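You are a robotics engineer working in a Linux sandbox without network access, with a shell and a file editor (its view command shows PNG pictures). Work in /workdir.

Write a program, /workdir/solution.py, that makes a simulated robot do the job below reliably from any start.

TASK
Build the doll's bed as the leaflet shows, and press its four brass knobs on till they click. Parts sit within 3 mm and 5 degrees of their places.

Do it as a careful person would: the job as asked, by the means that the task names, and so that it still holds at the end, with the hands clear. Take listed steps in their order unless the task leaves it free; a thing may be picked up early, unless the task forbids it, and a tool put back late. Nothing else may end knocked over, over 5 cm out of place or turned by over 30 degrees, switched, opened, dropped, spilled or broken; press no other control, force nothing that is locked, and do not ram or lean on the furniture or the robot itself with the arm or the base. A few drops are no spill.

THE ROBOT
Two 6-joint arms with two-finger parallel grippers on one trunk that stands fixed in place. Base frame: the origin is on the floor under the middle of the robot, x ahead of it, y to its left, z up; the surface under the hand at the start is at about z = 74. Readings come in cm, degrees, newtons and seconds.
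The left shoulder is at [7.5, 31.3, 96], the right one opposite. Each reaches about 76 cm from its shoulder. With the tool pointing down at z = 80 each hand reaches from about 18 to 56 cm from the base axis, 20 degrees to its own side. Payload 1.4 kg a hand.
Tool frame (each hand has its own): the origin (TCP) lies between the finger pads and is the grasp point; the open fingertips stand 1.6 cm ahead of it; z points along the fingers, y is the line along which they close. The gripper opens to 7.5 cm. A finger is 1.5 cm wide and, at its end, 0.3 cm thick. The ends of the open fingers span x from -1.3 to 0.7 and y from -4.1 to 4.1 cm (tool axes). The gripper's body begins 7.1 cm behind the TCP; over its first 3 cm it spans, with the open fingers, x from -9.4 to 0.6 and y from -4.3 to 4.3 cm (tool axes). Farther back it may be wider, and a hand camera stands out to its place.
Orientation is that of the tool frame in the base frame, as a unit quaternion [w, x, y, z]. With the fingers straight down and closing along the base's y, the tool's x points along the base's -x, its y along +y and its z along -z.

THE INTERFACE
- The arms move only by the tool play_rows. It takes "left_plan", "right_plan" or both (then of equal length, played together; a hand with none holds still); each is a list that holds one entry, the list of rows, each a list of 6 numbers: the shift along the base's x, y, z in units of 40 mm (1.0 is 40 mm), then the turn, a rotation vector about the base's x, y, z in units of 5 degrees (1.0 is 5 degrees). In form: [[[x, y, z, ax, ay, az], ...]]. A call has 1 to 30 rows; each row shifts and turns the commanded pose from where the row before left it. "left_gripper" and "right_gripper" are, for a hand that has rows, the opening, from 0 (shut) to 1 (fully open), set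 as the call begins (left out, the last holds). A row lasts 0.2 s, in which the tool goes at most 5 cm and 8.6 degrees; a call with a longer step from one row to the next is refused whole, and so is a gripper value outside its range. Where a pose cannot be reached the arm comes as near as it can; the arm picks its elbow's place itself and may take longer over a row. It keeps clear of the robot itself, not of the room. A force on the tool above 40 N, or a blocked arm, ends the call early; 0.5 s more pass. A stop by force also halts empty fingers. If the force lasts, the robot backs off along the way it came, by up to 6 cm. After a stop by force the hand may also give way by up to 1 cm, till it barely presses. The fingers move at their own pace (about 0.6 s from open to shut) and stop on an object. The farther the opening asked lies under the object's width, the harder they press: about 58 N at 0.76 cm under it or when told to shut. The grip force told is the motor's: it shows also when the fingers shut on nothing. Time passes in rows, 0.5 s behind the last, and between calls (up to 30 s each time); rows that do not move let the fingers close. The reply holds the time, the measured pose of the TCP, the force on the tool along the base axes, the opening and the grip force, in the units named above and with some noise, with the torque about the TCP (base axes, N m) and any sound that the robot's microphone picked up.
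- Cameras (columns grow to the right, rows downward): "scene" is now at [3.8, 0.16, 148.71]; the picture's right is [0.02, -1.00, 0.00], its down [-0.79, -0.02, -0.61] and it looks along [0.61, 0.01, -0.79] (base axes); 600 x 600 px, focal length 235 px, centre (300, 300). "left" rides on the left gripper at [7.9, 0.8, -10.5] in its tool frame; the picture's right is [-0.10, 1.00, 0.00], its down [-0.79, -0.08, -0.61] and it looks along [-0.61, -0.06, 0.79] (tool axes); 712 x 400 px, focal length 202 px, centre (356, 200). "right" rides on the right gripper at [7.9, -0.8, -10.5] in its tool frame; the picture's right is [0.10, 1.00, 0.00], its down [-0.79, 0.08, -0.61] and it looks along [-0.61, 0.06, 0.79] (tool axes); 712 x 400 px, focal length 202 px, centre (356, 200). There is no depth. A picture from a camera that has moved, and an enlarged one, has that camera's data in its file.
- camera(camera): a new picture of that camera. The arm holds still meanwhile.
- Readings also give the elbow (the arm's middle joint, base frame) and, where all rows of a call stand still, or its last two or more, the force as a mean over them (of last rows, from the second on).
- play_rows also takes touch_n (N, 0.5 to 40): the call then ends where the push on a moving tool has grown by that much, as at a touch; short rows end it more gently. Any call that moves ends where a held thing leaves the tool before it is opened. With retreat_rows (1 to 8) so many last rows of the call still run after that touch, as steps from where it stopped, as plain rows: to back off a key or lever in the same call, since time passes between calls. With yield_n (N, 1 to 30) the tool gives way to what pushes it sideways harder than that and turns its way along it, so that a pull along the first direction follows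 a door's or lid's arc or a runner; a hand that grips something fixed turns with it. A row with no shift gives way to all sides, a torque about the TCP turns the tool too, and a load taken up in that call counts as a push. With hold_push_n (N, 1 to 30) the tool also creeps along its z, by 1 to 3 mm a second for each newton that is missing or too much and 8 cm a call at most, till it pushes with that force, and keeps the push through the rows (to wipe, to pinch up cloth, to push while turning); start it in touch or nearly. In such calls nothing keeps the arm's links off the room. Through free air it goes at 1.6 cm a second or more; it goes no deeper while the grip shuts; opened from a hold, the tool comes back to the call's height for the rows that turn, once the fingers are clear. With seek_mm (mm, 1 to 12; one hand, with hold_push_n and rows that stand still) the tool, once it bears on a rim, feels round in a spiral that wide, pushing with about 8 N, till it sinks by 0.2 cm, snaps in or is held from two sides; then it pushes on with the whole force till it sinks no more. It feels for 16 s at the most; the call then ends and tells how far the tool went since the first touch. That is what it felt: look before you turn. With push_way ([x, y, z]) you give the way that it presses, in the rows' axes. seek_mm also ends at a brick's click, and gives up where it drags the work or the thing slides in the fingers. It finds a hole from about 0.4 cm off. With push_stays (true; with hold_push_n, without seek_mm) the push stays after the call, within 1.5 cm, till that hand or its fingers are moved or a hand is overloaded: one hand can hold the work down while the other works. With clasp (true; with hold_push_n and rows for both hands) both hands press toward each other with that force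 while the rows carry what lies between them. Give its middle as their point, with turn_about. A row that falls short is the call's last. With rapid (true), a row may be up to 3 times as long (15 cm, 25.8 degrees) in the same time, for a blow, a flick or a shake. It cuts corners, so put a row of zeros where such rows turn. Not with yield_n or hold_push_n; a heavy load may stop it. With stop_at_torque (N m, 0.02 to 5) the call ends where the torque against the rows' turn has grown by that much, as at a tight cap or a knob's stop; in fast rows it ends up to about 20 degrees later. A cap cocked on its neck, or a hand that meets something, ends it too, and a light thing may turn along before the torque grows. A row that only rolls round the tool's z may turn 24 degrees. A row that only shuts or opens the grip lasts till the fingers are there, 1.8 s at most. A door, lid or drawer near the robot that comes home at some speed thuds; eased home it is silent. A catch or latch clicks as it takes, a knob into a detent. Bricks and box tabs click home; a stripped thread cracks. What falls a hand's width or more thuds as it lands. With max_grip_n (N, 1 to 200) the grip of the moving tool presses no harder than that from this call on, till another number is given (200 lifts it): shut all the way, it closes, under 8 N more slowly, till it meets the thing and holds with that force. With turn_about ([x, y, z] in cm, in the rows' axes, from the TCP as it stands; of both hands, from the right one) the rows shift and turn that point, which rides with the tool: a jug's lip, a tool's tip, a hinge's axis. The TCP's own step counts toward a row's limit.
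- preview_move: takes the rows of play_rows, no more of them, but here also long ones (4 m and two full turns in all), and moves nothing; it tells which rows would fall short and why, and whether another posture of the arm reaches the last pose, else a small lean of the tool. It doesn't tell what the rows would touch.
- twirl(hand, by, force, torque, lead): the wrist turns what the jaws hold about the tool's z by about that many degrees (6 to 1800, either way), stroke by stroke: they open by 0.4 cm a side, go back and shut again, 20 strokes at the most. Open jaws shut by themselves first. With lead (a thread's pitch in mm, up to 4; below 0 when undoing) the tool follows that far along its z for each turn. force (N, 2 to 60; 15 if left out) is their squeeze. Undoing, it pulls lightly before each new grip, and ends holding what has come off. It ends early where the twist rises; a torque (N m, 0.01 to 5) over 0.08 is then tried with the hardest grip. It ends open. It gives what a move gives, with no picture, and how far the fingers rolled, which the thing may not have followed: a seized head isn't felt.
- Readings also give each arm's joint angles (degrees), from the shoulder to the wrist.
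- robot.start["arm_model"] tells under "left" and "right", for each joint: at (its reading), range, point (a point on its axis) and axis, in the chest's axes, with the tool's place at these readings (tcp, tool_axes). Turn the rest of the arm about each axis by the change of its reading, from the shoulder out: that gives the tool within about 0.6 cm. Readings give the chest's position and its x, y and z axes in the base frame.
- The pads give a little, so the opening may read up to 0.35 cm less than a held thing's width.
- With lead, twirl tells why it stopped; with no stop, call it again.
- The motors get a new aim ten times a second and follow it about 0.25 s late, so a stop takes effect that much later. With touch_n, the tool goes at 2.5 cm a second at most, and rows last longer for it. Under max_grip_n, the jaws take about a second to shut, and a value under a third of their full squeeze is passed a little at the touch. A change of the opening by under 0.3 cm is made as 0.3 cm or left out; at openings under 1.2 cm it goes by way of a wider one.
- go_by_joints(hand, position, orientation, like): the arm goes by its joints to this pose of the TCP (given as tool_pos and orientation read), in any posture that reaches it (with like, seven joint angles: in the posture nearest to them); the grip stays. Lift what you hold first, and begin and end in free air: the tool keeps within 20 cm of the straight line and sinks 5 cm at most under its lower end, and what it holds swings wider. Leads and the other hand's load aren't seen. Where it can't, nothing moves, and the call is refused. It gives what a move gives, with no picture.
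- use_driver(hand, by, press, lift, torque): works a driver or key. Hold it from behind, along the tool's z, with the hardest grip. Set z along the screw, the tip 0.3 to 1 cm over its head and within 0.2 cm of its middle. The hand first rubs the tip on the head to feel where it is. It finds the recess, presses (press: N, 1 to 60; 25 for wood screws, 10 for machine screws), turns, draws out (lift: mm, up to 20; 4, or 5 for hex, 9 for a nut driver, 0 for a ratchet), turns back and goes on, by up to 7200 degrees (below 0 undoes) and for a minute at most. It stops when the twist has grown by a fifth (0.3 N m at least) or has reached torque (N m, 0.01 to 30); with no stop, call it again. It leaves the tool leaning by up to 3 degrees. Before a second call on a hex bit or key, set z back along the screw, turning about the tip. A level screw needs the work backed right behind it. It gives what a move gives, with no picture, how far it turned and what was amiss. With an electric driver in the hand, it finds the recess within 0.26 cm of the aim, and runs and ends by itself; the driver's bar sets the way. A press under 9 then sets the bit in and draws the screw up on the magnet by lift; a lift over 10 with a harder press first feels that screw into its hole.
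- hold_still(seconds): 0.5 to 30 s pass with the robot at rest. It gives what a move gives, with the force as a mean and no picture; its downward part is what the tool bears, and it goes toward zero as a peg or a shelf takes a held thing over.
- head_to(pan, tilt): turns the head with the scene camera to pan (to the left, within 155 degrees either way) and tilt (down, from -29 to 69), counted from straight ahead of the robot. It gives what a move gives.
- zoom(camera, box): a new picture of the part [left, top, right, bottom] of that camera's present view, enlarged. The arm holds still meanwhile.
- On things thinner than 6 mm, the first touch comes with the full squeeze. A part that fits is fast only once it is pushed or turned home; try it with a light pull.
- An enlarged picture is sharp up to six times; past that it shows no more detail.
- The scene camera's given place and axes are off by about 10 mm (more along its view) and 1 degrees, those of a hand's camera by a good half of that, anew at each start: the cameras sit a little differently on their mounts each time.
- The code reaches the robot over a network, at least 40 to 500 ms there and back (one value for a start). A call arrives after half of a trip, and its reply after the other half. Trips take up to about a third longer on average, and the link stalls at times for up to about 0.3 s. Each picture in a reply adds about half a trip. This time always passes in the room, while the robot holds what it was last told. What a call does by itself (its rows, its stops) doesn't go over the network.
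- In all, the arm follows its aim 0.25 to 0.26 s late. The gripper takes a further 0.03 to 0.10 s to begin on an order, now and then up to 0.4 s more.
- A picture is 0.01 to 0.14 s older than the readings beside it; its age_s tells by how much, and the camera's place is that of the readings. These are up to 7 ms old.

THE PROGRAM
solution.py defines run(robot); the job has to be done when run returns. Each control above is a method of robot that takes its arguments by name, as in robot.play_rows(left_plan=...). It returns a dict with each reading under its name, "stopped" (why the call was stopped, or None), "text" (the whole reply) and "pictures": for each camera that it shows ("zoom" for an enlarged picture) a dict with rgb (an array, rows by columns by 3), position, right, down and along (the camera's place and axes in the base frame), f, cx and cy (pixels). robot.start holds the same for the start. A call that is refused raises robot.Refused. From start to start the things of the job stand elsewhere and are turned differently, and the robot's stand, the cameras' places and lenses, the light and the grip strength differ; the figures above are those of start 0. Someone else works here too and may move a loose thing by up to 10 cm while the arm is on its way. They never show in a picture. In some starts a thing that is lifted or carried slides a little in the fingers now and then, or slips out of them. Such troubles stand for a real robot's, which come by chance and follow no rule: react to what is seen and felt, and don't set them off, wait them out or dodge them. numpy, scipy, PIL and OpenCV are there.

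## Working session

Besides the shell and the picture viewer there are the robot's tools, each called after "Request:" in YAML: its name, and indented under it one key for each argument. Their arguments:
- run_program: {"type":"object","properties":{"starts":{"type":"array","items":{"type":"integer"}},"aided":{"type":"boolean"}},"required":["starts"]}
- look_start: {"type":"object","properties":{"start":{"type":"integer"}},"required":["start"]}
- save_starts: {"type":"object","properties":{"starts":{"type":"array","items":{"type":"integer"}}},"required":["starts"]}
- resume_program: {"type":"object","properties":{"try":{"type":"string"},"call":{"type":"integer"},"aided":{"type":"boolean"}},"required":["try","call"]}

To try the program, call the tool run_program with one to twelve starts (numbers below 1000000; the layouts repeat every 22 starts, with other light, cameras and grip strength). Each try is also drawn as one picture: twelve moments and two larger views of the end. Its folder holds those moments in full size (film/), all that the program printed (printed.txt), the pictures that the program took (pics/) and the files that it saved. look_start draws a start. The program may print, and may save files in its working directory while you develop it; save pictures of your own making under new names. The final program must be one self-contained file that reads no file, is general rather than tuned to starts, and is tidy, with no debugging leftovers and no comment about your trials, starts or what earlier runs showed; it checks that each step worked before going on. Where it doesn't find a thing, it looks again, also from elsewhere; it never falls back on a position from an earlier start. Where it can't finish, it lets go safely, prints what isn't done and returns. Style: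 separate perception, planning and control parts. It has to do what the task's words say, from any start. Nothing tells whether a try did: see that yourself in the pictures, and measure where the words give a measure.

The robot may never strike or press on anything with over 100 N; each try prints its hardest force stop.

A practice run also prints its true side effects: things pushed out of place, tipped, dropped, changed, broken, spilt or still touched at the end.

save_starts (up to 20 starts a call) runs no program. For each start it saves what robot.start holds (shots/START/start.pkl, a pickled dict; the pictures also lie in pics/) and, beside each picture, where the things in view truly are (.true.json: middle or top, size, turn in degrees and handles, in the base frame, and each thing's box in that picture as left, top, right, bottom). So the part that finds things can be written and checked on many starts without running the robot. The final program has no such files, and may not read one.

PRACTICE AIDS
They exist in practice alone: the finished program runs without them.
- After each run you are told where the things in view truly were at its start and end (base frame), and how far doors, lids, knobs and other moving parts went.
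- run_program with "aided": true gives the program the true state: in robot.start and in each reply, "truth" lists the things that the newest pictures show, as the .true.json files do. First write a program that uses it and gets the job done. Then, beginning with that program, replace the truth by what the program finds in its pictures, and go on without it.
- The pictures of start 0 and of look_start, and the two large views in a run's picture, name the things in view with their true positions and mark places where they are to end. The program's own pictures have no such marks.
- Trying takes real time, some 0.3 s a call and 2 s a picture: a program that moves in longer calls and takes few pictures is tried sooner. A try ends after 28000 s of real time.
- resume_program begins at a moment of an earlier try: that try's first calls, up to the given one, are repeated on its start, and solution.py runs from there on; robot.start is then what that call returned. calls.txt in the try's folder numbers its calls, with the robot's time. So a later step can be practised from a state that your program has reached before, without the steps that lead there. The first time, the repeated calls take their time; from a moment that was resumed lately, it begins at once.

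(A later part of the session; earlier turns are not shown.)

View /workdir/runs/002_start0/pics/001_zoom.png

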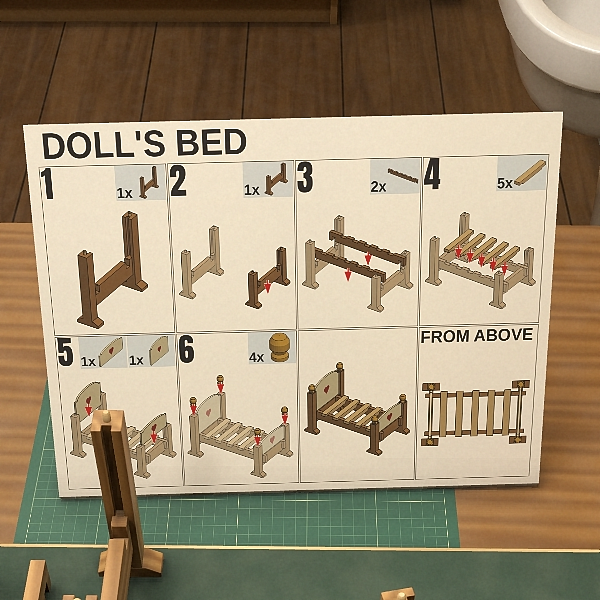

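View /workdir/runs/002_start0/pics/006_zoom.png

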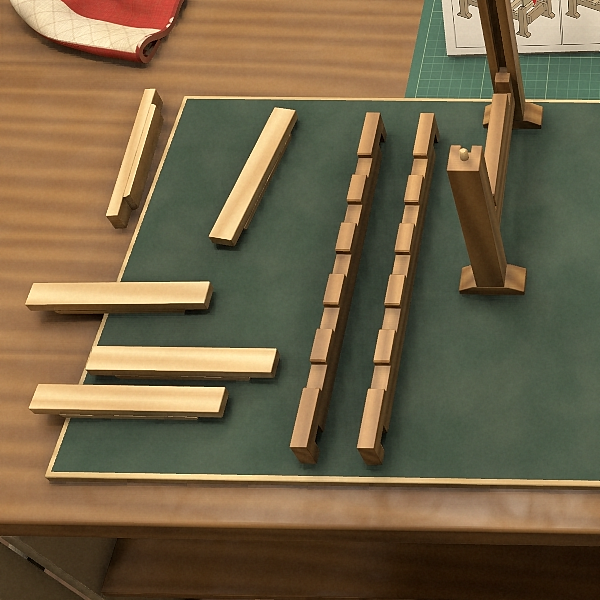

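View /workdir/runs/002_start0/pics/007_zoom.png

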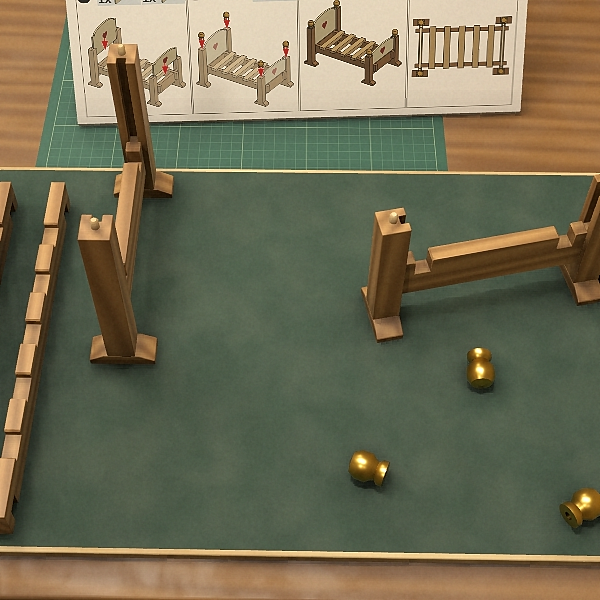

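View /workdir/runs/002_start0/pics/008_zoom.png

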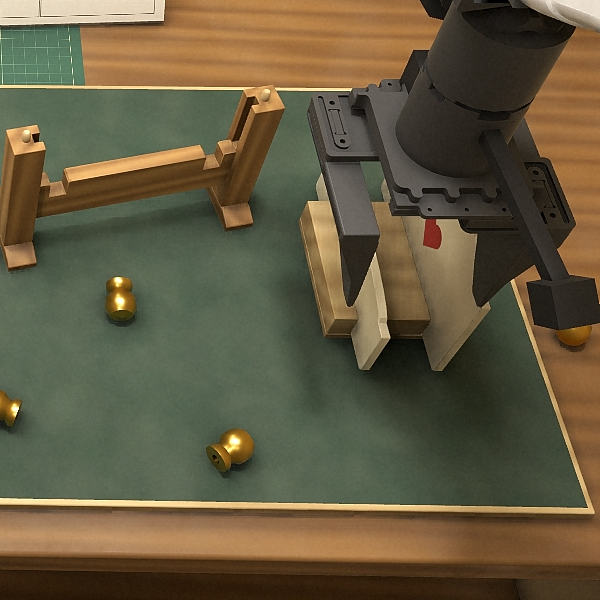

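View /workdir/runs/002_start0/film.png

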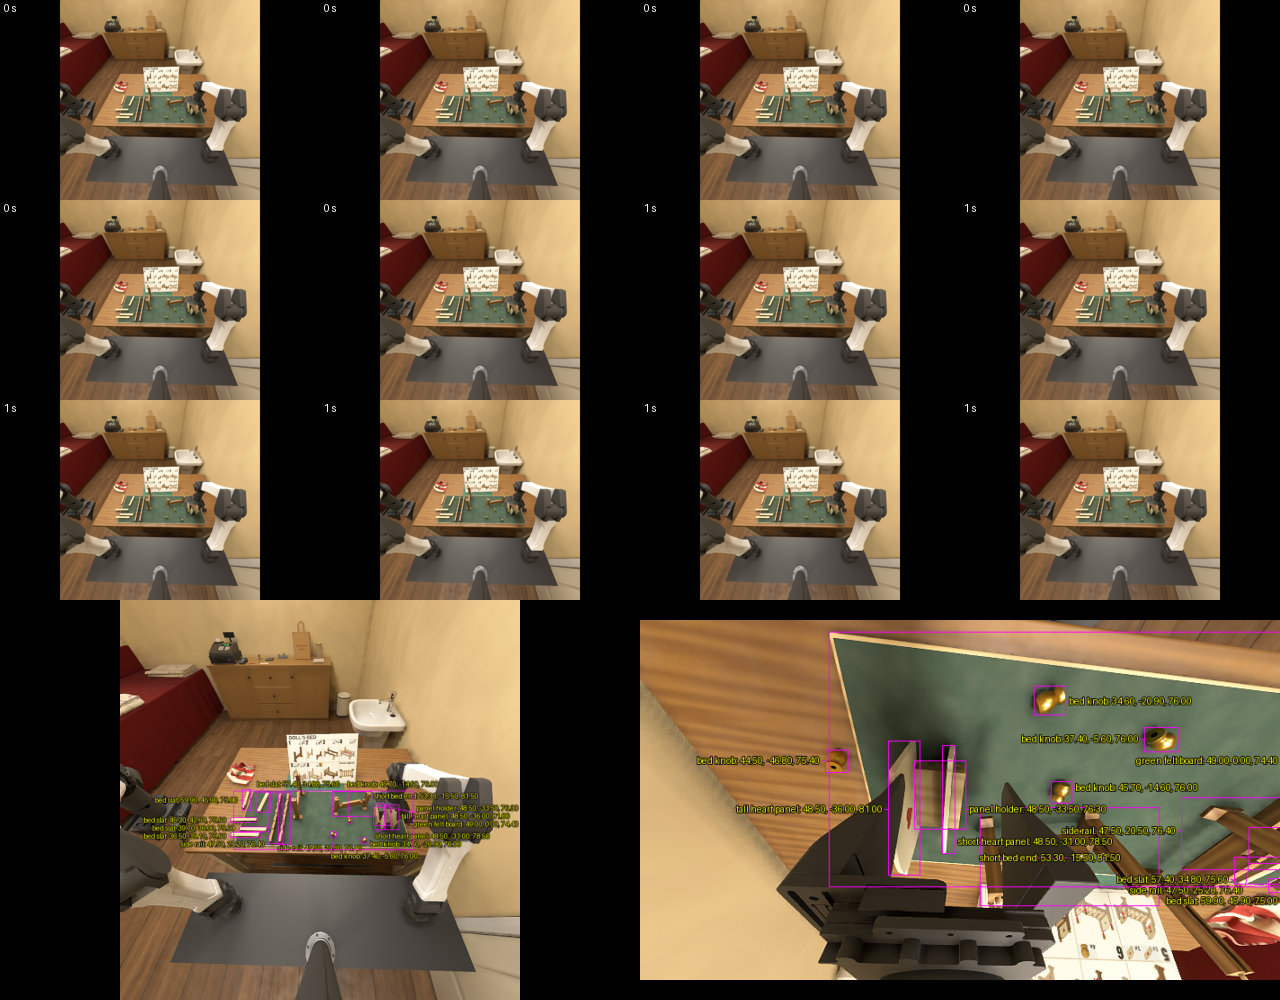

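```bash
cd /workdir && cat > /tmp/a.py <<'E'
import json,glob,pickle
for s in range(20):
    th={}
    for c in ['scene','left','right']:
        for t in json.load(open(f'shots/{s}/pics/000_{c}.true.json'))['things']:
            th[(t['name'],tuple(t['centre']))]=t
    st=pickle.load(open(f'shots/{s}/start.pkl','rb'))
    print('--',s,st['left_tool_pos'],st['right_tool_pos'],st['head pan, tilt'],st['chest position'], st['pictures']['scene']['position'], st['pictures']['scene']['f'],st['pictures']['left']['f'],st['pictures']['right']['f'])
    for k,t in sorted(th.items()):
        print('   ',t['name'],t['centre'],t['size'] if s<3 or t['name'] not in('bed slat','bed knob','side rail') else '',t['yaw'],t['tilt'],t['foot_top_z'])
E
python3 /tmp/a.py > /tmp/a.txt; head -c 14000 /tmp/a.txt
```

```text
-- 0 [23.47, 48.37, 102.49] [39.89, -30.33, 88.28] [1.1, 52.3] [-0.01, -0.01, 96.02] [  3.8    0.16 148.71] 234.7 201.5 201.5
    bed knob [34.6, -20.9, 76.0] [2.2, 2.2, 2.8] 122.0 90 [74.9, 77.1]
    bed knob [37.4, -5.6, 76.0] [2.2, 2.2, 2.8] -112.0 90 [74.9, 77.1]
    bed knob [44.5, -46.8, 75.4] [2.2, 2.2, 2.8] -81.0 162 [73.7, 77.1]
    bed knob [45.7, -14.6, 76.0] [2.2, 2.2, 2.8] -1.0 90 [74.9, 77.1]
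    bed slat [36.5, 39.1, 75.6] [14.0, 2.0, 1.5] -90.0 0 [74.9, 76.4]
    bed slat [39.7, 36.0, 75.6] [14.0, 2.0, 1.5] -90.0 0 [74.9, 76.4]
    bed slat [45.3, 42.6, 75.6] [14.0, 2.0, 1.5] -89.0 0 [74.9, 76.4]
    bed slat [57.4, 34.8, 75.6] [14.0, 2.0, 1.5] -9.0 0 [74.9, 76.4]
    bed slat [59.9, 45.9, 75.0] [14.0, 2.0, 1.5] -176.0 90 [74.0, 76.0]
    green felt board [49.0, 0.0, 74.4] [88.0, 36.0, 0.9] -90.0 0 [74.0, 74.9]
    panel holder [48.5, -33.5, 76.3] [9.0, 10.0, 2.8] -90.0 0 [74.9, 77.7]
    short bed end [53.3, -15.5, 81.5] [5.2, 19.2, 13.3] 13.0 0 [74.9, 88.2]
    short heart panel [48.5, -31.0, 78.5] [0.6, 15.8, 6.1] -90.0 0 [75.5, 81.6]
    side rail [47.5, 20.5, 76.4] [30.4, 1.2, 3.0] 0.0 0 [74.9, 77.9]
    side rail [47.5, 25.2, 76.4] [30.4, 1.2, 3.0] 0.0 0 [74.9, 77.9]
    tall heart panel [48.5, -36.0, 81.0] [0.6, 15.8, 11.1] -90.0 0 [75.5, 86.6]
-- 1 [26.59, 45.79, 102.4] [26.03, -46.81, 102.49] [3.0, 48.5] [0.01, 0.01, 96.0] [  4.22   0.45 149.28] 228.9 201.5 201.5
    bed knob [34.4, -41.1, 75.1] [2.2, 2.2, 2.8] 84.0 90 [74.0, 76.2]
    bed knob [41.4, -14.7, 76.0] [2.2, 2.2, 2.8] 25.0 90 [74.9, 77.1]
    bed knob [44.5, -28.5, 76.0] [2.2, 2.2, 2.8] 48.0 90 [74.9, 77.1]
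    bed knob [56.9, -16.8, 76.0] [2.2, 2.2, 2.8] 53.0 90 [74.9, 77.1]
    bed slat [37.3, 31.8, 75.6] [14.0, 2.0, 1.5] -112.0 0 [74.9, 76.4]
    bed slat [44.7, 31.0, 75.6] [14.0, 2.0, 1.5] -90.0 0 [74.9, 76.4]
    bed slat [49.9, 31.0, 75.6] [14.0, 2.0, 1.5] -90.0 0 [74.9, 76.4]
    bed slat [55.1, 31.0, 75.6] [14.0, 2.0, 1.5] -90.0 0 [74.9, 76.4]
    bed slat [67.7, 29.1, 75.6] [14.0, 2.0, 1.5] 85.0 0 [74.9, 76.4]
    panel holder [53.5, -38.5, 76.3] [9.0, 10.0, 2.8] -90.0 0 [74.9, 77.7]
    short bed end [60.4, -25.1, 81.5] [5.2, 19.2, 13.3] -85.0 0 [74.9, 88.2]
    short heart panel [53.5, -36.0, 78.5] [0.6, 15.8, 6.1] -90.0 0 [75.5, 81.6]
    side rail [52.5, 15.5, 76.4] [30.4, 1.2, 3.0] 0.0 0 [74.9, 77.9]
    side rail [52.5, 20.2, 76.4] [30.4, 1.2, 3.0] 0.0 0 [74.9, 77.9]
    tall heart panel [53.5, -41.0, 81.0] [0.6, 15.8, 11.1] -90.0 0 [75.5, 86.6]
-- 2 [25.77, 46.81, 102.35] [39.98, -30.07, 88.34] [0.8, 62.6] [-0.01, -0.01, 96.0] [2.4600e+00 1.0000e-01 1.4733e+02] 262.4 201.5 201.5
    bed knob [37.9, -12.0, 76.0] [2.2, 2.2, 2.8] -18.0 90 [74.9, 77.1]
    bed knob [39.9, -16.2, 76.0] [2.2, 2.2, 2.8] 84.0 90 [74.9, 77.1]
    bed knob [41.0, 9.0, 76.0] [2.2, 2.2, 2.8] 104.0 90 [74.9, 77.1]
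    bed knob [50.9, -3.3, 76.0] [2.2, 2.2, 2.8] -44.0 90 [74.9, 77.1]
    bed slat [39.5, 31.0, 75.6] [14.0, 2.0, 1.5] -90.0 0 [74.9, 76.4]
    bed slat [48.2, 40.8, 74.7] [14.0, 2.0, 1.5] 176.0 0 [74.0, 75.5]
    bed slat [49.9, 31.0, 75.6] [14.0, 2.0, 1.5] -90.0 0 [74.9, 76.4]
    bed slat [55.1, 31.0, 75.6] [14.0, 2.0, 1.5] -90.0 0 [74.9, 76.4]
    bed slat [68.2, 34.7, 75.6] [14.0, 2.0, 1.5] -23.0 0 [74.9, 76.4]
    green felt board [54.0, -5.0, 74.4] [88.0, 36.0, 0.9] -90.0 0 [74.0, 74.9]
    panel holder [53.5, -38.5, 76.3] [9.0, 10.0, 2.8] -90.0 0 [74.9, 77.7]
    short bed end [60.2, -22.0, 81.5] [5.2, 19.2, 13.3] 5.0 0 [74.9, 88.2]
    short heart panel [53.5, -36.0, 78.5] [0.6, 15.8, 6.1] -90.0 0 [75.5, 81.6]
    side rail [52.5, 15.5, 76.4] [30.4, 1.2, 3.0] 0.0 0 [74.9, 77.9]
    side rail [52.5, 20.2, 76.4] [30.4, 1.2, 3.0] 0.0 0 [74.9, 77.9]
    tall heart panel [53.5, -41.0, 81.0] [0.6, 15.8, 11.1] -90.0 0 [75.5, 86.6]
-- 3 [29.05, 17.38, 102.62] [28.1, -43.77, 102.3] [8.0, 62.6] [-0.01, 0.0, 95.98] [  2.39   0.98 147.32] 274.6 201.5 201.5
    bed knob [38.3, -8.5, 76.0]  -92.0 90 [74.9, 77.1]
    bed knob [40.8, -33.7, 76.0]  -62.0 90 [74.9, 77.1]
    bed knob [45.0, -11.4, 76.0]  76.0 90 [74.9, 77.1]
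    bed knob [49.8, -36.2, 76.0]  -149.0 90 [74.9, 77.1]
    bed slat [36.9, 46.6, 75.6]  -91.0 0 [74.9, 76.4]
    bed slat [44.8, 8.6, 75.6]  -78.0 0 [74.9, 76.4]
    bed slat [56.2, 10.3, 75.6]  153.0 0 [74.9, 76.4]
    bed slat [58.0, 40.7, 75.6]  76.0 0 [74.9, 76.4]
    bed slat [68.1, 40.3, 75.6]  -50.0 0 [74.9, 76.4]
    green felt board [54.0, 5.0, 74.4] [88.0, 36.0, 0.9] -90.0 0 [74.0, 74.9]
    short bed end [56.2, -9.0, 81.5] [5.2, 19.2, 13.3] 179.0 0 [74.9, 88.2]
    short heart panel [53.5, -26.0, 78.5] [0.6, 15.8, 6.1] -90.0 0 [75.5, 81.6]
    side rail [52.5, 25.5, 76.4]  0.0 0 [74.9, 77.9]
    side rail [52.5, 30.2, 76.4]  0.0 0 [74.9, 77.9]
    tall bed end [61.0, 18.5, 83.5] [5.2, 19.2, 17.3] -90.0 0 [74.9, 92.2]
    tall heart panel [53.5, -31.0, 81.0] [0.6, 15.8, 11.1] -90.0 0 [75.5, 86.6]
-- 4 [25.69, 8.62, 102.78] [29.94, -14.39, 102.63] [-8.8, 58.6] [-0.01, -0.01, 95.99] [  2.91  -1.16 147.83] 274.6 201.5 201.5
    bed knob [28.8, -17.1, 75.1]  173.0 90 [73.7, 76.4]
    bed knob [31.6, -27.8, 76.0]  -25.0 90 [74.9, 77.1]
    bed knob [33.6, -50.8, 76.0]  -90.0 90 [74.9, 77.1]
    bed knob [37.7, -55.9, 75.1]  76.0 90 [74.0, 76.2]
    bed slat [36.4, 32.2, 75.6]  82.0 0 [74.9, 76.4]
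    bed slat [36.6, 2.2, 75.6]  -140.0 0 [74.9, 76.4]
    bed slat [42.0, 30.9, 75.6]  -96.0 0 [74.9, 76.4]
    bed slat [55.3, 26.0, 75.6]  -90.0 0 [74.9, 76.4]
    bed slat [63.1, 25.9, 75.6]  -128.0 0 [74.9, 76.4]
    green felt board [49.0, -10.0, 74.4] [88.0, 36.0, 0.9] -90.0 0 [74.0, 74.9]
    short bed end [39.7, -21.5, 81.5] [5.2, 19.2, 13.3] 15.0 0 [74.9, 88.2]
    short heart panel [48.5, -41.0, 78.5] [0.6, 15.8, 6.1] -90.0 0 [75.5, 81.6]
    side rail [47.5, 10.5, 76.4]  0.0 0 [74.9, 77.9]
    side rail [47.5, 15.2, 76.4]  0.0 0 [74.9, 77.9]
    tall bed end [56.0, 3.5, 83.5] [5.2, 19.2, 17.3] -90.0 0 [74.9, 92.2]
    tall heart panel [48.5, -46.0, 81.0] [0.6, 15.8, 11.1] -90.0 0 [75.5, 86.6]
-- 5 [24.94, 30.55, 102.64] [39.87, -30.58, 88.31] [11.4, 53.1] [0.01, 0.0, 95.98] [  3.54   1.64 148.59] 294.8 201.5 201.5
    bed knob [34.8, 9.1, 76.0]  -169.0 90 [74.9, 77.1]
    bed knob [41.2, 1.1, 76.0]  51.0 90 [74.9, 77.1]
    bed knob [43.3, -31.1, 75.1]  -12.0 90 [74.0, 76.2]
    bed knob [58.7, -0.7, 76.0]  -164.0 90 [74.9, 77.1]
    bed slat [34.3, 56.3, 75.6]  89.0 0 [74.9, 76.4]
    bed slat [34.5, 24.4, 75.6]  100.0 0 [74.9, 76.4]
    bed slat [39.7, 51.0, 75.6]  -90.0 0 [74.9, 76.4]
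    bed slat [50.1, 51.0, 75.6]  -90.0 0 [74.9, 76.4]
    green felt board [49.0, 15.0, 74.4] [88.0, 36.0, 0.9] -90.0 0 [74.0, 74.9]
    panel holder [48.5, -18.5, 76.3] [9.0, 10.0, 2.8] -90.0 0 [74.9, 77.7]
    short bed end [48.9, 0.0, 81.5] [5.2, 19.2, 13.3] 10.0 0 [74.9, 88.2]
    short heart panel [48.5, -16.0, 78.5] [0.6, 15.8, 6.1] -90.0 0 [75.5, 81.6]
    side rail [47.5, 40.2, 76.4]  0.0 0 [74.9, 77.9]
    side rail [49.6, 34.5, 76.4]  -177.0 0 [74.9, 77.9]
    tall bed end [56.0, 28.5, 83.5] [5.2, 19.2, 17.3] -90.0 0 [74.9, 92.2]
    tall heart panel [48.5, -21.0, 81.0] [0.6, 15.8, 11.1] -90.0 0 [75.5, 86.6]
-- 6 [27.82, 18.59, 102.65] [39.89, -30.2, 88.25] [4.2, 51.8] [-0.02, 0.01, 96.01] [  3.84   0.62 148.78] 241.6 201.5 201.5
    bed knob [29.5, -32.4, 75.1]  127.0 90 [74.0, 76.2]
    bed knob [31.3, -20.8, 76.0]  -22.0 90 [74.9, 77.1]
    bed knob [34.5, -13.7, 76.0]  74.0 90 [74.9, 77.1]
    bed knob [48.2, -10.2, 76.0]  -86.0 90 [74.9, 77.1]
    bed slat [29.7, 14.7, 74.7]  92.0 0 [74.0, 75.5]
    bed slat [39.7, 41.0, 75.6]  -90.0 0 [74.9, 76.4]
    bed slat [46.0, 25.0, 75.6]  -172.0 0 [74.9, 76.4]
    bed slat [48.6, 47.9, 75.6]  119.0 0 [74.9, 76.4]
    bed slat [55.3, 41.0, 75.6]  -90.0 0 [74.9, 76.4]
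    panel holder [48.5, -28.5, 76.3] [9.0, 10.0, 2.8] -90.0 0 [74.9, 77.7]
    short bed end [52.6, 1.7, 81.5] [5.2, 19.2, 13.3] 136.0 0 [74.9, 88.2]
    short heart panel [48.5, -26.0, 78.5] [0.6, 15.8, 6.1] -90.0 0 [75.5, 81.6]
    side rail [47.5, 30.2, 76.4]  0.0 0 [74.9, 77.9]
    side rail [60.3, 49.5, 76.4]  89.0 3 [74.0, 78.7]
    tall bed end [56.0, 18.5, 83.5] [5.2, 19.2, 17.3] -90.0 0 [74.9, 92.2]
    tall heart panel [48.5, -31.0, 81.0] [0.6, 15.8, 11.1] -90.0 0 [75.5, 86.6]
-- 7 [30.78, 29.91, 102.3] [24.22, -48.11, 102.29] [-2.4, 52.8] [0.0, -0.01, 96.0] [  3.74  -0.35 148.65] 226.0 201.5 201.5
    bed knob [29.0, -43.0, 75.1]  137.0 90 [73.8, 76.4]
    bed knob [29.4, -20.3, 75.1]  12.0 90 [74.0, 76.2]
    bed knob [37.0, -14.5, 76.0]  -150.0 90 [74.9, 77.1]
    bed knob [50.8, -47.7, 75.1]  -106.0 90 [73.6, 76.6]
    bed slat [34.2, 4.9, 75.6]  63.0 0 [74.9, 76.4]
    bed slat [35.7, 39.3, 75.6]  64.0 0 [74.9, 76.4]
    bed slat [42.7, 19.5, 75.6]  -177.0 0 [74.9, 76.4]
    bed slat [55.3, 36.0, 75.6]  -90.0 0 [74.9, 76.4]
    bed slat [63.2, 37.8, 75.6]  93.0 0 [74.9, 76.4]
    panel holder [48.5, -33.5, 76.3] [9.0, 10.0, 2.8] -90.0 0 [74.9, 77.7]
    short bed end [50.0, -21.5, 81.5] [5.2, 19.2, 13.3] -90.0 0 [74.9, 88.2]
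    short heart panel [48.5, -31.0, 78.5] [0.6, 15.8, 6.1] -90.0 0 [75.5, 81.6]
    side rail [51.3, -3.8, 76.4]  -131.0 0 [74.9, 77.9]
    side rail [51.7, 24.9, 76.4]  7.0 0 [74.9, 77.9]
    tall bed end [56.0, 13.5, 83.5] [5.2, 19.2, 17.3] -90.0 0 [74.9, 92.2]
    tall heart panel [48.5, -36.0, 81.0] [0.6, 15.8, 11.1] -90.0 0 [75.5, 86.6]
-- 8 [30.83, 29.88, 102.32] [29.24, -26.93, 102.68] [-8.8, 59.6] [0.02, 0.0, 96.01] [  2.78  -1.14 147.7 ] 227.8 201.5 201.5
    bed knob [29.3, -21.5, 75.1]  100.0 90 [73.7, 76.4]
    bed knob [35.7, -27.4, 76.0]  23.0 90 [74.9, 77.1]
    bed knob [38.9, -34.2, 76.0]  47.0 90 [74.9, 77.1]
    bed slat [32.2, 25.8, 75.4]  -118.0 8 [73.7, 77.1]
    bed slat [37.2, -3.5, 75.6]  -161.0 0 [74.9, 76.4]
    bed slat [44.6, 17.5, 75.6]  95.0 0 [74.9, 76.4]
    bed slat [53.6, 17.6, 75.6]  75.0 0 [74.9, 76.4]
    bed slat [61.0, 16.6, 75.6]  98.0 0 [74.9, 76.4]
    green felt board [49.0, -20.0, 74.4] [88.0, 36.0, 0.9] -90.0 0 [74.0, 74.9]
    panel holder [48.5, -53.5, 76.3] [9.0, 10.0, 2.8] -90.0 0 [74.9, 77.7]
    short bed end [49.0, -35.7, 81.5] [5.2, 19.2, 13.3] -164.0 0 [74.9, 88.2]
    short heart panel [48.5, -51.0, 78.5] [0.6, 15.8, 6.1] -90.0 0 [75.5, 81.6]
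    side rail [47.5, -16.9, 76.4]  -15.0 0 [74.9, 77.9]
    side rail [47.5, 5.2, 76.4]  0.0 0 [74.9, 77.9]
    tall bed end [56.0, -6.5, 83.5] [5.2, 19.2, 17.3] -90.0 0 [74.9, 92.2]
    tall heart panel [48.5, -56.0, 81.0] [0.6, 15.8, 11.1] -90.0 0 [75.5, 86.6]
-- 9 [28.99, 16.15, 102.83] [39.82, -30.63, 88.35] [3.1, 47.3] [0.0, -0.0, 96.01] [  4.35   0.49 149.48] 307.8 201.5 201.5
    bed knob [40.0, 8.3, 76.0]  -7.0 90 [74.9, 77.1]
    bed knob [42.1, -29.1, 76.0]  -62.0 90 [74.9, 77.1]
    bed knob [48.6, -40.8, 75.1]  -115.0 90 [74.0, 76.2]
    bed knob [53.8, -1.1, 76.0]  159.0 90 [74.9, 77.1]
    bed slat [39.5, 41.0, 75.6]  -90.0 0 [74.9, 76.4]
    bed slat [42.8, 16.0, 75.6]  174.0 0 [74.9, 76.4]
    bed slat [44.7, 41.0, 75.6]  -90.0 0 [74.9, 76.4]
    bed slat [55.1, 41.0, 75.6]  -90.0 0 [74.9, 76.4]
    bed slat [65.5, 48.4, 75.6]  44.0 0 [74.9, 76.4]
    panel holder [53.5, -28.5, 76.3] [9.0, 10.0, 2.8] -90.0 0 [74.9, 77.7]
    short bed end [50.6, -16.2, 81.5] [5.2, 19.2, 13.3] -105.0 0 [74.9, 88.2]
    short heart panel [53.5, -26.0, 78.5] [0.6, 15.8, 6.1] -90.0 0 [75.5, 81.6]
    side rail [52.5, 25.5, 76.4]  0.0 0 [74.9, 77.9]
    side rail [52.5, 30.2, 76.4]  0.0 0 [74.9, 77.9]
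    tall bed end [61.0, 18.5, 83.5] [5.2, 19.2, 17.3] -90.0 0 [74.9, 92.2]
    tall heart panel [53.5, -31.0, 81.0] [0.6, 15.8, 11.1] -90.0 0 [75.5, 86.6]
-- 10 [25.83, 46.57, 102.35] [29.76, -14.85, 102.7] [-2.5, 59.3] [-0.0, -0.01, 96.0] [  2.91  -0.33 147.75] 241.3 201.5 201.5
    bed knob [29.6, -7.1, 75.1]  -101.0 85 [73.4, 76.7]
    bed knob [29.7, -34.4, 75.3]  -137.0 70 [73.5, 77.1]
    bed knob [29.7, -15.6, 75.1]  115.0 90 [74.0, 76.2]
    bed knob [61.8, -27.6, 76.0]  177.0 90 [74.6, 77.3]
    bed slat [29.1, 34.1, 75.0]  82.0 90 [74.0, 76.0]
    bed slat [39.7, 26.0, 75.6]  -90.0 0 [74.9, 76.4]
    bed slat [45.8, 27.2, 75.6]  -93.0 0 [74.9, 76.4]
    bed slat [50.1, 26.0, 75.6]  -90.0 0 [74.9, 76.4]
    bed slat [62.4, 31.3, 75.6]  -102.0 0 [74.9, 76.4]
    green felt board [49.0, -10.0, 74.4] [88.0, 36.0, 0.9] -90.0 0 [74.0, 74.9]
    short bed end [43.7, -10.5, 81.5] [5.2, 19.2, 13.3] 112.0 0 [74.9, 88.2]
    short heart panel [48.5, -41.0, 78.5] [0.6, 15.8, 6.1] -90.0 0 [75.5, 81.6]
    side rail [47.5, 10.5, 76.4]  0.0 0 [74.9, 77.9]
    side rail [54.8, 16.1, 76.4]  -3.0 0 [74.9, 77.9]
    tall bed end [56.0, 3.5, 83.5] [5.2, 19.2, 17.3] -90.0 0 [74.9, 92.2]
    tall heart panel [48.5, -46.0, 81.0] [0.6, 15.8, 11.1] -90.0 0 [75.5, 86.6]
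-- 11 [20.38, 51.46, 102.54] [39.84, -30.67, 88.39] [9.0, 52.1] [-0.02, -0.02, 96.0] [  3.72   1.32 148.74] 230.5 201.5 201.5
    bed knob [29.2, 17.8, 75.1]  -14.0 90 [74.0, 76.2]
    bed knob [31.8, 0.7, 76.0]  -51.0 90 [74.9, 77.1]
    bed knob [34.5, 17.7, 76.0]  -130.0 90 [74.9, 77.1]
    bed knob [41.5, -6.0, 76.0]  134.0 90 [74.9, 77.1]
    bed slat [39.0, 47.3, 75.6]  -86.0 0 [74.9, 76.4]
    bed slat [43.5, 52.3, 75.6]  -88.0 0 [74.9, 76.4]
    bed slat [50.1, 46.0, 75.6]  -90.0 0 [74.9, 76.4]
    bed slat [55.3, 46.0, 75.6]  -90.0 0 [74.9, 76.4]
    bed slat [61.3, 47.5, 75.6]  102.0 0 [74.9, 76.4]
    green felt board [49.0, 10.0, 74.4] [88.0, 36.0, 0.9] -90.0 0 [74.0, 74.9]
    panel holder [48.5, -23.5, 76.3] [9.0, 10.0, 2.8] -90.0 0 [74.9, 77.7]
    short bed end [59.9, -5.2, 81.5] [5.2, 19.2, 13.3] -80.0 0 [74.9, 88.2]
    short heart panel [48.5, -21.0, 78.5] [0.6, 15.8, 6.1] -90.0 0 [75.5, 81.6]
    side rail [47.5, 30.5, 76.4]  0.0 0 [74.9, 77.9]
    side rail [47.5, 35.2, 76.4]  0.0 0 [74.9, 77.9]
    tall heart panel [48.5, -26.0, 81.0] [0.6, 15.8, 11.1] -90.0 0 [75.5, 86.6]
-- 12 [24.79, 48.26, 102.43] [27.83, -44.24, 102.32] [-1.6, 55.6] [-0.01, -0.01, 95.99] [  3.4   -0.22 148.24] 225.5 201.5 201.5
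    bed knob [36.2, -2.4, 76.0]  -
```

```bash
cd /workdir && python3 -c "
from PIL import Image
import pickle
W=Image.new('RGB',(4*480,5*300))
for s in range(20):
    st=pickle.load(open(f'shots/{s}/start.pkl','rb'))
    im=Image.fromarray(st['pictures']['scene']['rgb']).crop((120,180,480,405)).resize((480,300),Image.LANCZOS)
    W.paste(im,((s%4)*480,(s//4)*300))
W.save('/tmp/all.png')
"; python3 -c "import scipy,cv2,numpy;print(scipy.__version__,cv2.__version__,numpy.__version__)"; pip list 2>/dev/null; which gcc g++ cc
```

```text
1.16.1 4.12.0 2.3.5which: no gcc in (/usr/local/sbin:/usr/local/bin:/usr/sbin:/usr/bin:/sbin:/bin)
which: no g++ in (/usr/local/sbin:/usr/local/bin:/usr/sbin:/usr/bin:/sbin:/bin)
which: no cc in (/usr/local/sbin:/usr/local/bin:/usr/sbin:/usr/bin:/sbin:/bin)
```

View /tmp/all.png

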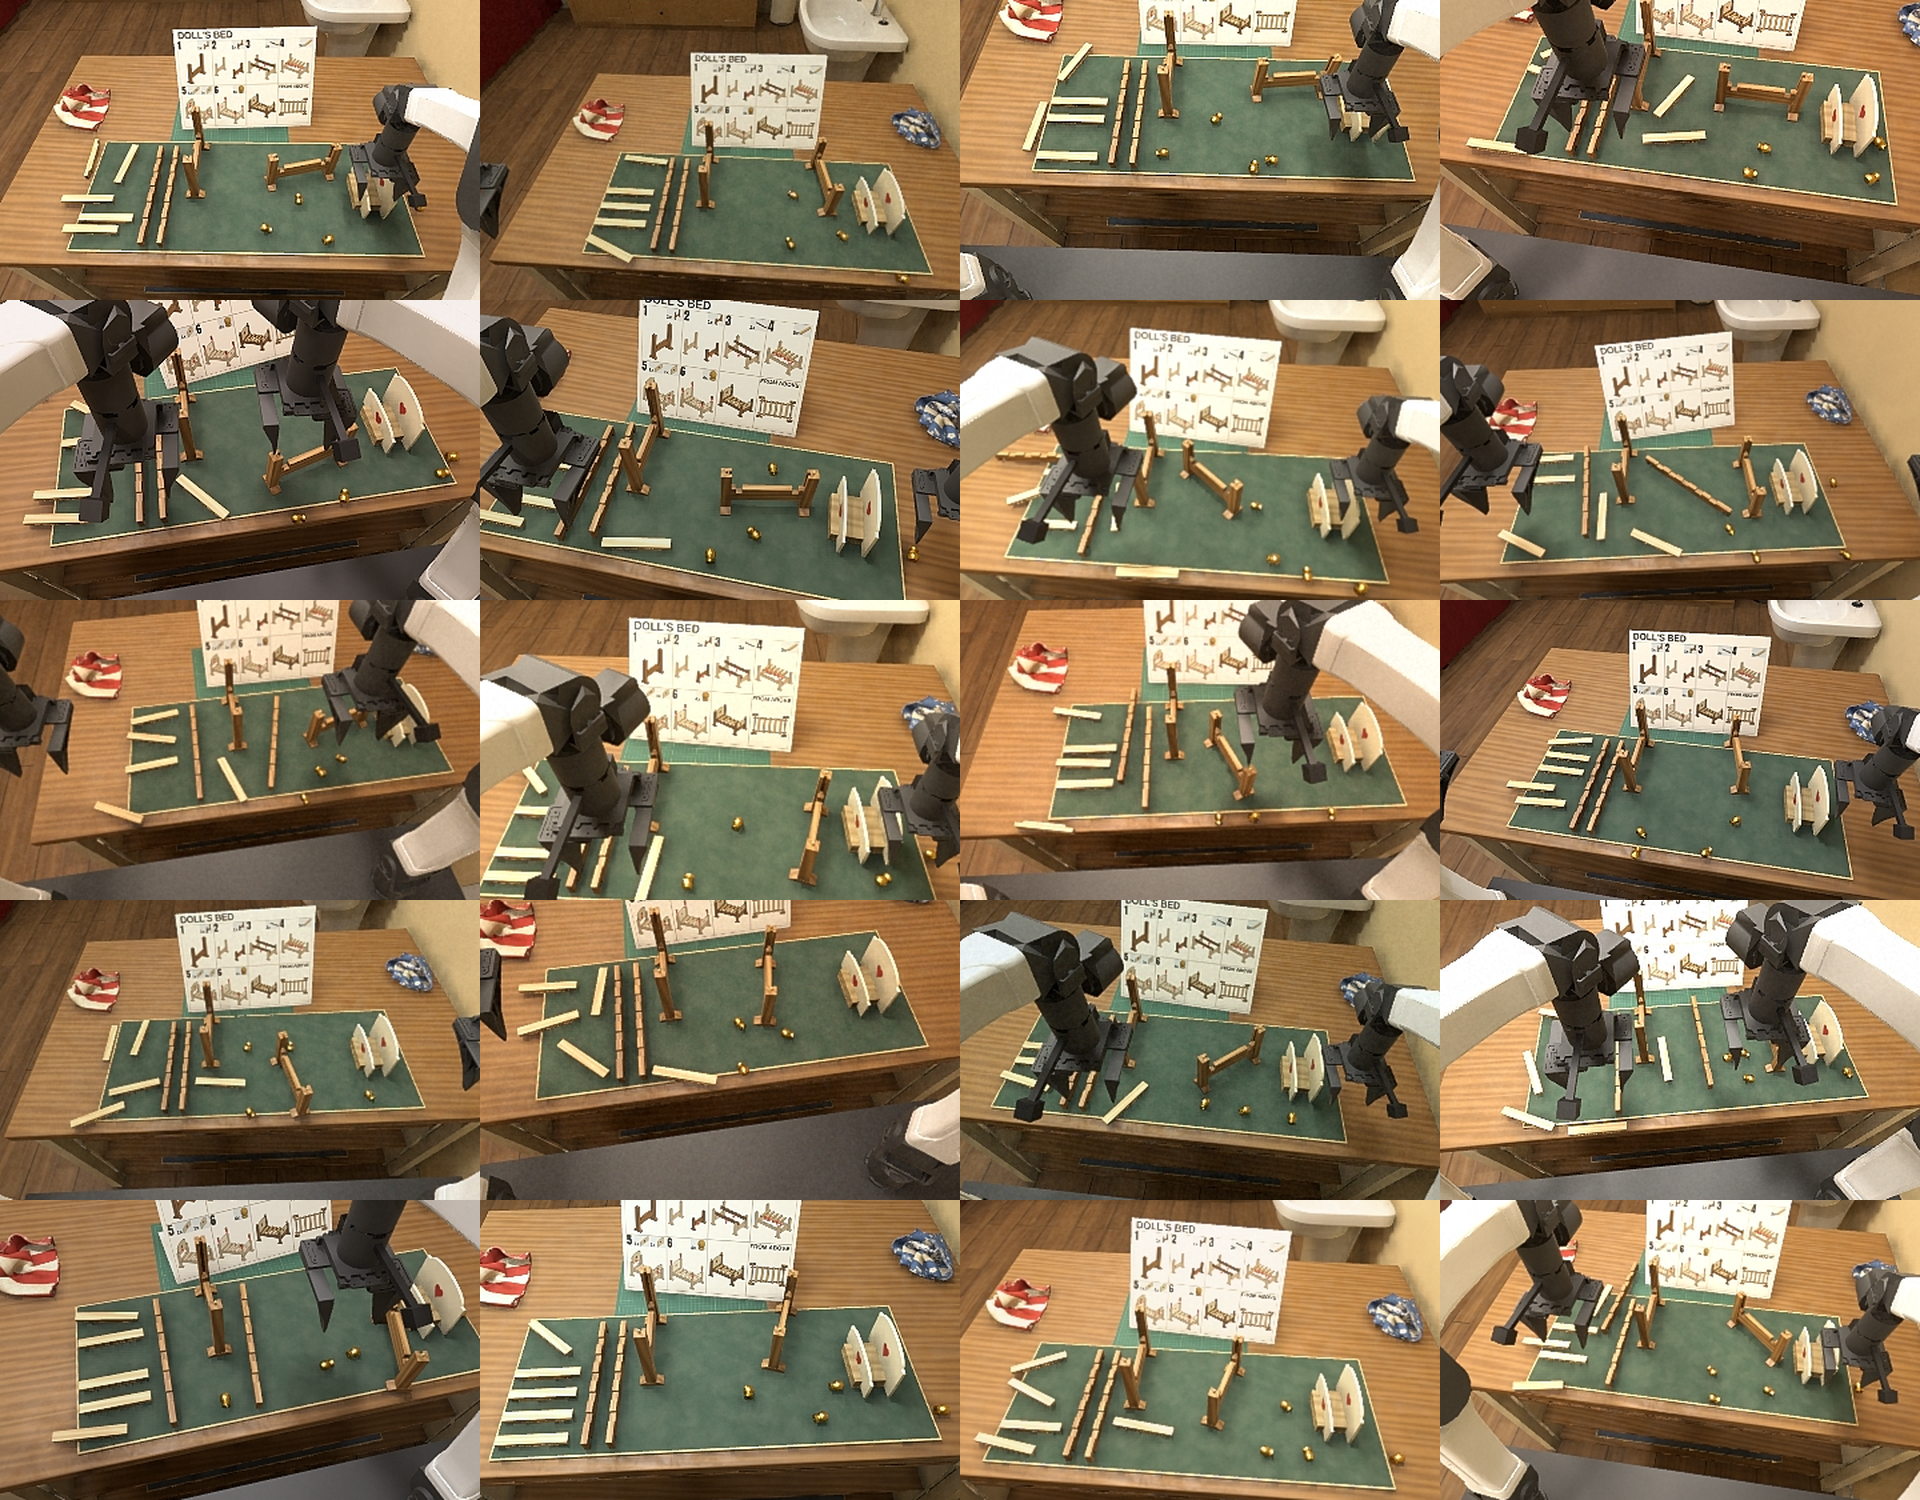

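```bash
cd /workdir && tail -c +13900 /tmp/a.txt
```

```text
.6] [-0.01, -0.01, 95.99] [  3.4   -0.22 148.24] 225.5 201.5 201.5
    bed knob [36.2, -2.4, 76.0]  -144.0 90 [74.9, 77.1]
    bed knob [39.9, -34.7, 76.0]  -160.0 90 [74.9, 77.1]
    bed knob [57.0, -15.5, 76.0]  -13.0 90 [74.9, 77.1]
    bed knob [57.6, -2.5, 76.0]  -26.0 90 [74.9, 77.1]
    bed slat [37.5, 38.0, 75.6]  -69.0 0 [74.9, 76.4]
    bed slat [45.4, 29.6, 75.6]  103.0 0 [74.9, 76.4]
    bed slat [45.9, 5.5, 75.6]  85.0 0 [74.9, 76.4]
    bed slat [62.5, 40.3, 74.7]  0.0 0 [74.0, 75.5]
    bed slat [63.4, 30.8, 75.6]  -9.0 0 [74.9, 76.4]
    panel holder [53.5, -38.5, 76.3] [9.0, 10.0, 2.8] -90.0 0 [74.9, 77.7]
    short bed end [44.5, -13.7, 81.5] [5.2, 19.2, 13.3] 103.0 0 [74.9, 88.2]
    short heart panel [53.5, -36.0, 78.5] [0.6, 15.8, 6.1] -90.0 0 [75.5, 81.6]
    side rail [52.5, 15.5, 76.4]  0.0 0 [74.9, 77.9]
    side rail [52.5, 20.2, 76.4]  0.0 0 [74.9, 77.9]
    tall heart panel [53.5, -41.0, 81.0] [0.6, 15.8, 11.1] -90.0 0 [75.5, 86.6]
-- 13 [30.89, 30.18, 102.24] [23.83, -48.54, 102.37] [-7.6, 64.8] [-0.02, 0.01, 95.99] [  2.08  -0.89 147.05] 266.2 201.5 201.5
    bed knob [31.2, -11.1, 76.0]  21.0 90 [74.9, 77.1]
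    bed knob [38.4, -22.5, 76.0]  -120.0 90 [74.9, 77.1]
    bed knob [42.8, -12.2, 76.0]  -151.0 90 [74.9, 77.1]
    bed knob [53.7, -52.0, 76.0]  86.0 90 [74.9, 77.1]
    bed slat [31.7, 1.7, 75.6]  72.0 0 [74.9, 76.4]
    bed slat [39.1, 23.6, 75.6]  -132.0 0 [74.9, 76.4]
    bed slat [49.5, 31.7, 75.6]  -78.0 0 [74.9, 76.4]
    bed slat [56.9, 19.9, 75.6]  172.0 0 [74.9, 76.4]
    bed slat [60.1, 32.5, 75.6]  -94.0 0 [74.9, 76.4]
    panel holder [48.5, -43.5, 76.3] [9.0, 10.0, 2.8] -90.0 0 [74.9, 77.7]
    short bed end [51.2, -20.1, 81.5] [5.2, 19.2, 13.3] 78.0 0 [74.9, 88.2]
    short heart panel [48.5, -41.0, 78.5] [0.6, 15.8, 6.1] -90.0 0 [75.5, 81.6]
    side rail [47.5, 10.5, 76.4]  0.0 0 [74.9, 77.9]
    side rail [47.5, 15.2, 76.4]  0.0 0 [74.9, 77.9]
    tall bed end [56.0, 3.5, 83.5] [5.2, 19.2, 17.3] -90.0 0 [74.9, 92.2]
    tall heart panel [48.5, -46.0, 81.0] [0.6, 15.8, 11.1] -90.0 0 [75.5, 86.6]
-- 14 [27.84, 19.28, 102.67] [39.98, -30.22, 88.27] [5.6, 53.7] [-0.01, -0.0, 95.98] [  3.6    0.79 148.51] 241.2 201.5 201.5
    bed knob [40.6, -20.8, 76.0]  176.0 90 [74.9, 77.1]
    bed knob [41.4, -9.2, 76.0]  110.0 90 [74.9, 77.1]
    bed knob [42.3, 0.8, 76.0]  167.0 90 [74.9, 77.1]
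    bed knob [58.0, -38.1, 75.1]  81.0 90 [73.6, 76.6]
    bed slat [40.5, 20.4, 75.6]  -33.0 0 [74.9, 76.4]
    bed slat [43.7, 47.7, 75.6]  -102.0 0 [74.9, 76.4]
    bed slat [49.9, 46.0, 75.6]  -90.0 0 [74.9, 76.4]
    bed slat [55.1, 46.0, 75.6]  -90.0 0 [74.9, 76.4]
    bed slat [67.1, 42.0, 75.6]  166.0 0 [74.9, 76.4]
    panel holder [53.5, -23.5, 76.3] [9.0, 10.0, 2.8] -90.0 0 [74.9, 77.7]
    short bed end [53.4, -4.6, 81.5] [5.2, 19.2, 13.3] -141.0 0 [74.9, 88.2]
    short heart panel [53.5, -21.0, 78.5] [0.6, 15.8, 6.1] -90.0 0 [75.5, 81.6]
    side rail [52.5, 30.5, 76.4]  0.0 0 [74.9, 77.9]
    side rail [52.5, 35.2, 76.4]  0.0 0 [74.9, 77.9]
    tall bed end [61.0, 23.5, 83.5] [5.2, 19.2, 17.3] -90.0 0 [74.9, 92.2]
    tall heart panel [53.5, -26.0, 81.0] [0.6, 15.8, 11.1] -90.0 0 [75.5, 86.6]
-- 15 [25.8, 9.41, 102.71] [28.49, -17.88, 102.67] [-7.0, 59.0] [0.01, -0.0, 95.99] [  2.9   -0.92 147.78] 231.9 201.5 201.5
    bed knob [38.0, -50.3, 76.0]  -81.0 90 [74.7, 77.3]
    bed knob [38.7, -23.6, 76.0]  -21.0 90 [74.6, 77.4]
    bed knob [45.7, -19.1, 76.0]  25.0 90 [74.6, 77.4]
    bed knob [46.6, -24.0, 76.0]  -39.0 90 [74.6, 77.3]
    bed slat [29.1, 15.7, 74.7]  -90.0 0 [74.0, 75.5]
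    bed slat [32.9, 32.4, 75.6]  -114.0 0 [74.9, 76.4]
    bed slat [46.1, 33.2, 75.6]  -159.0 0 [74.9, 76.4]
    bed slat [47.0, -1.9, 75.6]  -176.0 0 [74.9, 76.4]
    bed slat [64.9, 27.5, 75.6]  -108.0 0 [74.9, 76.4]
    green felt board [49.0, -10.0, 74.4] [88.0, 36.0, 0.9] -90.0 0 [74.0, 74.9]
    short bed end [50.0, -31.5, 81.5] [5.2, 19.2, 13.3] -90.0 0 [74.9, 88.2]
    short heart panel [48.5, -41.0, 78.5] [0.6, 15.8, 6.1] -90.0 0 [75.5, 81.6]
    side rail [47.5, 10.5, 76.4]  0.0 0 [74.9, 77.9]
    side rail [52.2, -12.6, 76.4]  2.0 0 [74.9, 77.9]
    tall bed end [56.0, 3.5, 83.5] [5.2, 19.2, 17.3] -90.0 0 [74.9, 92.2]
    tall heart panel [48.5, -46.0, 81.0] [0.6, 15.8, 11.1] -90.0 0 [75.5, 86.6]
-- 16 [30.85, 29.51, 102.48] [31.72, -23.73, 102.72] [-13.2, 59.1] [-0.02, 0.0, 96.01] [  2.74  -1.72 147.76] 296.9 201.5 201.5
    bed knob [35.5, -5.4, 76.0]  178.0 90 [74.9, 77.1]
    bed knob [38.8, -27.6, 76.0]  -82.0 90 [74.9, 77.1]
    bed knob [40.4, -34.4, 76.0]  106.0 90 [74.9, 77.1]
    bed slat [34.3, 21.1, 75.6]  84.0 0 [74.9, 76.4]
    bed slat [39.7, 16.0, 75.6]  -90.0 0 [74.9, 76.4]
    bed slat [44.9, 16.0, 75.6]  -90.0 0 [74.9, 76.4]
    bed slat [55.3, 16.0, 75.6]  -90.0 0 [74.9, 76.4]
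    bed slat [61.5, 16.6, 75.6]  79.0 0 [74.9, 76.4]
    green felt board [49.0, -20.0, 74.4] [88.0, 36.0, 0.9] -90.0 0 [74.0, 74.9]
    panel holder [48.5, -53.5, 76.3] [9.0, 10.0, 2.8] -90.0 0 [74.9, 77.7]
    short bed end [39.5, -42.7, 81.5] [5.2, 19.2, 13.3] 78.0 0 [74.9, 88.2]
    short heart panel [48.5, -51.0, 78.5] [0.6, 15.8, 6.1] -90.0 0 [75.5, 81.6]
    side rail [47.5, 5.2, 76.4]  0.0 0 [74.9, 77.9]
    side rail [47.8, -13.3, 76.4]  174.0 0 [74.9, 77.9]
    tall bed end [56.0, -6.5, 83.5] [5.2, 19.2, 17.3] -90.0 0 [74.9, 92.2]
    tall heart panel [48.5, -56.0, 81.0] [0.6, 15.8, 11.1] -90.0 0 [75.5, 86.6]
-- 17 [25.34, 47.68, 102.39] [27.23, -45.05, 102.34] [-2.6, 54.6] [0.02, -0.01, 96.01] [  3.52  -0.37 148.38] 303.6 201.5 201.5
    bed knob [41.5, -20.9, 76.0]  101.0 90 [74.9, 77.1]
    bed knob [42.4, -46.2, 75.1]  89.0 90 [74.0, 76.2]
    bed knob [48.0, -7.0, 76.0]  173.0 90 [74.9, 77.1]
    bed knob [48.7, -25.5, 76.0]  96.0 90 [74.9, 77.1]
    bed slat [39.5, 36.0, 75.6]  -90.0 0 [74.9, 76.4]
    bed slat [44.7, 36.0, 75.6]  -90.0 0 [74.9, 76.4]
    bed slat [49.9, 36.0, 75.6]  -90.0 0 [74.9, 76.4]
    bed slat [55.1, 36.0, 75.6]  -90.0 0 [74.9, 76.4]
    bed slat [65.2, 37.6, 75.6]  -132.0 0 [74.9, 76.4]
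    panel holder [53.5, -33.5, 76.3] [9.0, 10.0, 2.8] -90.0 0 [74.9, 77.7]
    short bed end [63.0, -15.6, 81.5] [5.2, 19.2, 13.3] 73.0 0 [74.9, 88.2]
    short heart panel [53.5, -31.0, 78.5] [0.6, 15.8, 6.1] -90.0 0 [75.5, 81.6]
    side rail [52.5, 20.5, 76.4]  0.0 0 [74.9, 77.9]
    side rail [52.5, 25.2, 76.4]  0.0 0 [74.9, 77.9]
    tall heart panel [53.5, -36.0, 81.0] [0.6, 15.8, 11.1] -90.0 0 [75.5, 86.6]
-- 18 [24.3, 48.06, 102.65] [27.54, -44.1, 102.16] [3.0, 48.7] [0.01, 0.01, 95.99] [  4.2    0.47 149.26] 276.1 201.5 201.5
    bed knob [41.9, -21.5, 76.0]  9.0 90 [74.9, 77.1]
    bed knob [42.2, -12.4, 76.0]  -107.0 90 [74.9, 77.1]
    bed knob [43.1, -41.1, 75.1]  113.0 90 [74.0, 76.2]
    bed knob [54.4, -17.7, 76.0]  -144.0 90 [74.9, 77.1]
    bed slat [39.9, 45.0, 75.6]  80.0 0 [74.9, 76.4]
    bed slat [44.7, 41.0, 75.6]  -90.0 0 [74.9, 76.4]
    bed slat [46.4, 15.4, 75.6]  -98.0 0 [74.9, 76.4]
    bed slat [54.0, 44.5, 75.6]  -114.0 0 [74.9, 76.4]
    bed slat [63.6, 45.9, 75.6]  -63.0 0 [74.9, 76.4]
    panel holder [53.5, -28.5, 76.3] [9.0, 10.0, 2.8] -90.0 0 [74.9, 77.7]
    short bed end [57.0, -2.9, 81.5] [5.2, 19.2, 13.3] -107.0 0 [74.9, 88.2]
    short heart panel [53.5, -26.0, 78.5] [0.6, 15.8, 6.1] -90.0 0 [75.5, 81.6]
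    side rail [52.5, 25.5, 76.4]  0.0 0 [74.9, 77.9]
    side rail [52.5, 30.2, 76.4]  0.0 0 [74.9, 77.9]
    tall heart panel [53.5, -31.0, 81.0] [0.6, 15.8, 11.1] -90.0 0 [75.5, 86.6]
-- 19 [32.95, 27.3, 102.78] [39.99, -30.4, 88.35] [8.0, 56.6] [-0.0, 0.01, 96.0] [  3.2   1.1 148.1] 228.1 201.5 201.5
    bed knob [37.9, -2.5, 76.0]  -101.0 90 [74.9, 77.1]
    bed knob [42.0, -16.6, 76.0]  -120.0 90 [74.9, 77.1]
    bed knob [45.9, -1.4, 76.0]  41.0 90 [74.9, 77.1]
    bed knob [47.2, -40.7, 75.1]  -94.0 90 [73.5, 76.6]
    bed slat [35.3, 44.5, 75.4]  -82.0 25 [73.9, 77.0]
    bed slat [44.7, 41.0, 75.6]  -90.0 0 [74.9, 76.4]
    bed slat [48.7, 47.5, 75.6]  91.0 0 [74.9, 76.4]
    bed slat [55.1, 41.0, 75.6]  -90.0 0 [74.9, 76.4]
    bed slat [67.4, 36.3, 75.6]  171.0 0 [74.9, 76.4]
    panel holder [53.5, -28.5, 76.3] [9.0, 10.0, 2.8] -90.0 0 [74.9, 77.7]
    short bed end [58.6, -12.7, 81.5] [5.2, 19.2, 13.3] -47.0 0 [74.9, 88.2]
    short heart panel [53.5, -26.0, 78.5] [0.6, 15.8, 6.1] -90.0 0 [75.5, 81.6]
    side rail [52.5, 25.5, 76.4]  0.0 0 [74.9, 77.9]
    side rail [69.8, 30.2, 76.4]  -6.0 0 [74.9, 77.9]
    tall bed end [61.0, 18.5, 83.5] [5.2, 19.2, 17.3] -90.0 0 [74.9, 92.2]
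    tall heart panel [53.5, -31.0, 81.0] [0.6, 15.8, 11.1] -90.0 0 [75.5, 86.6]
```

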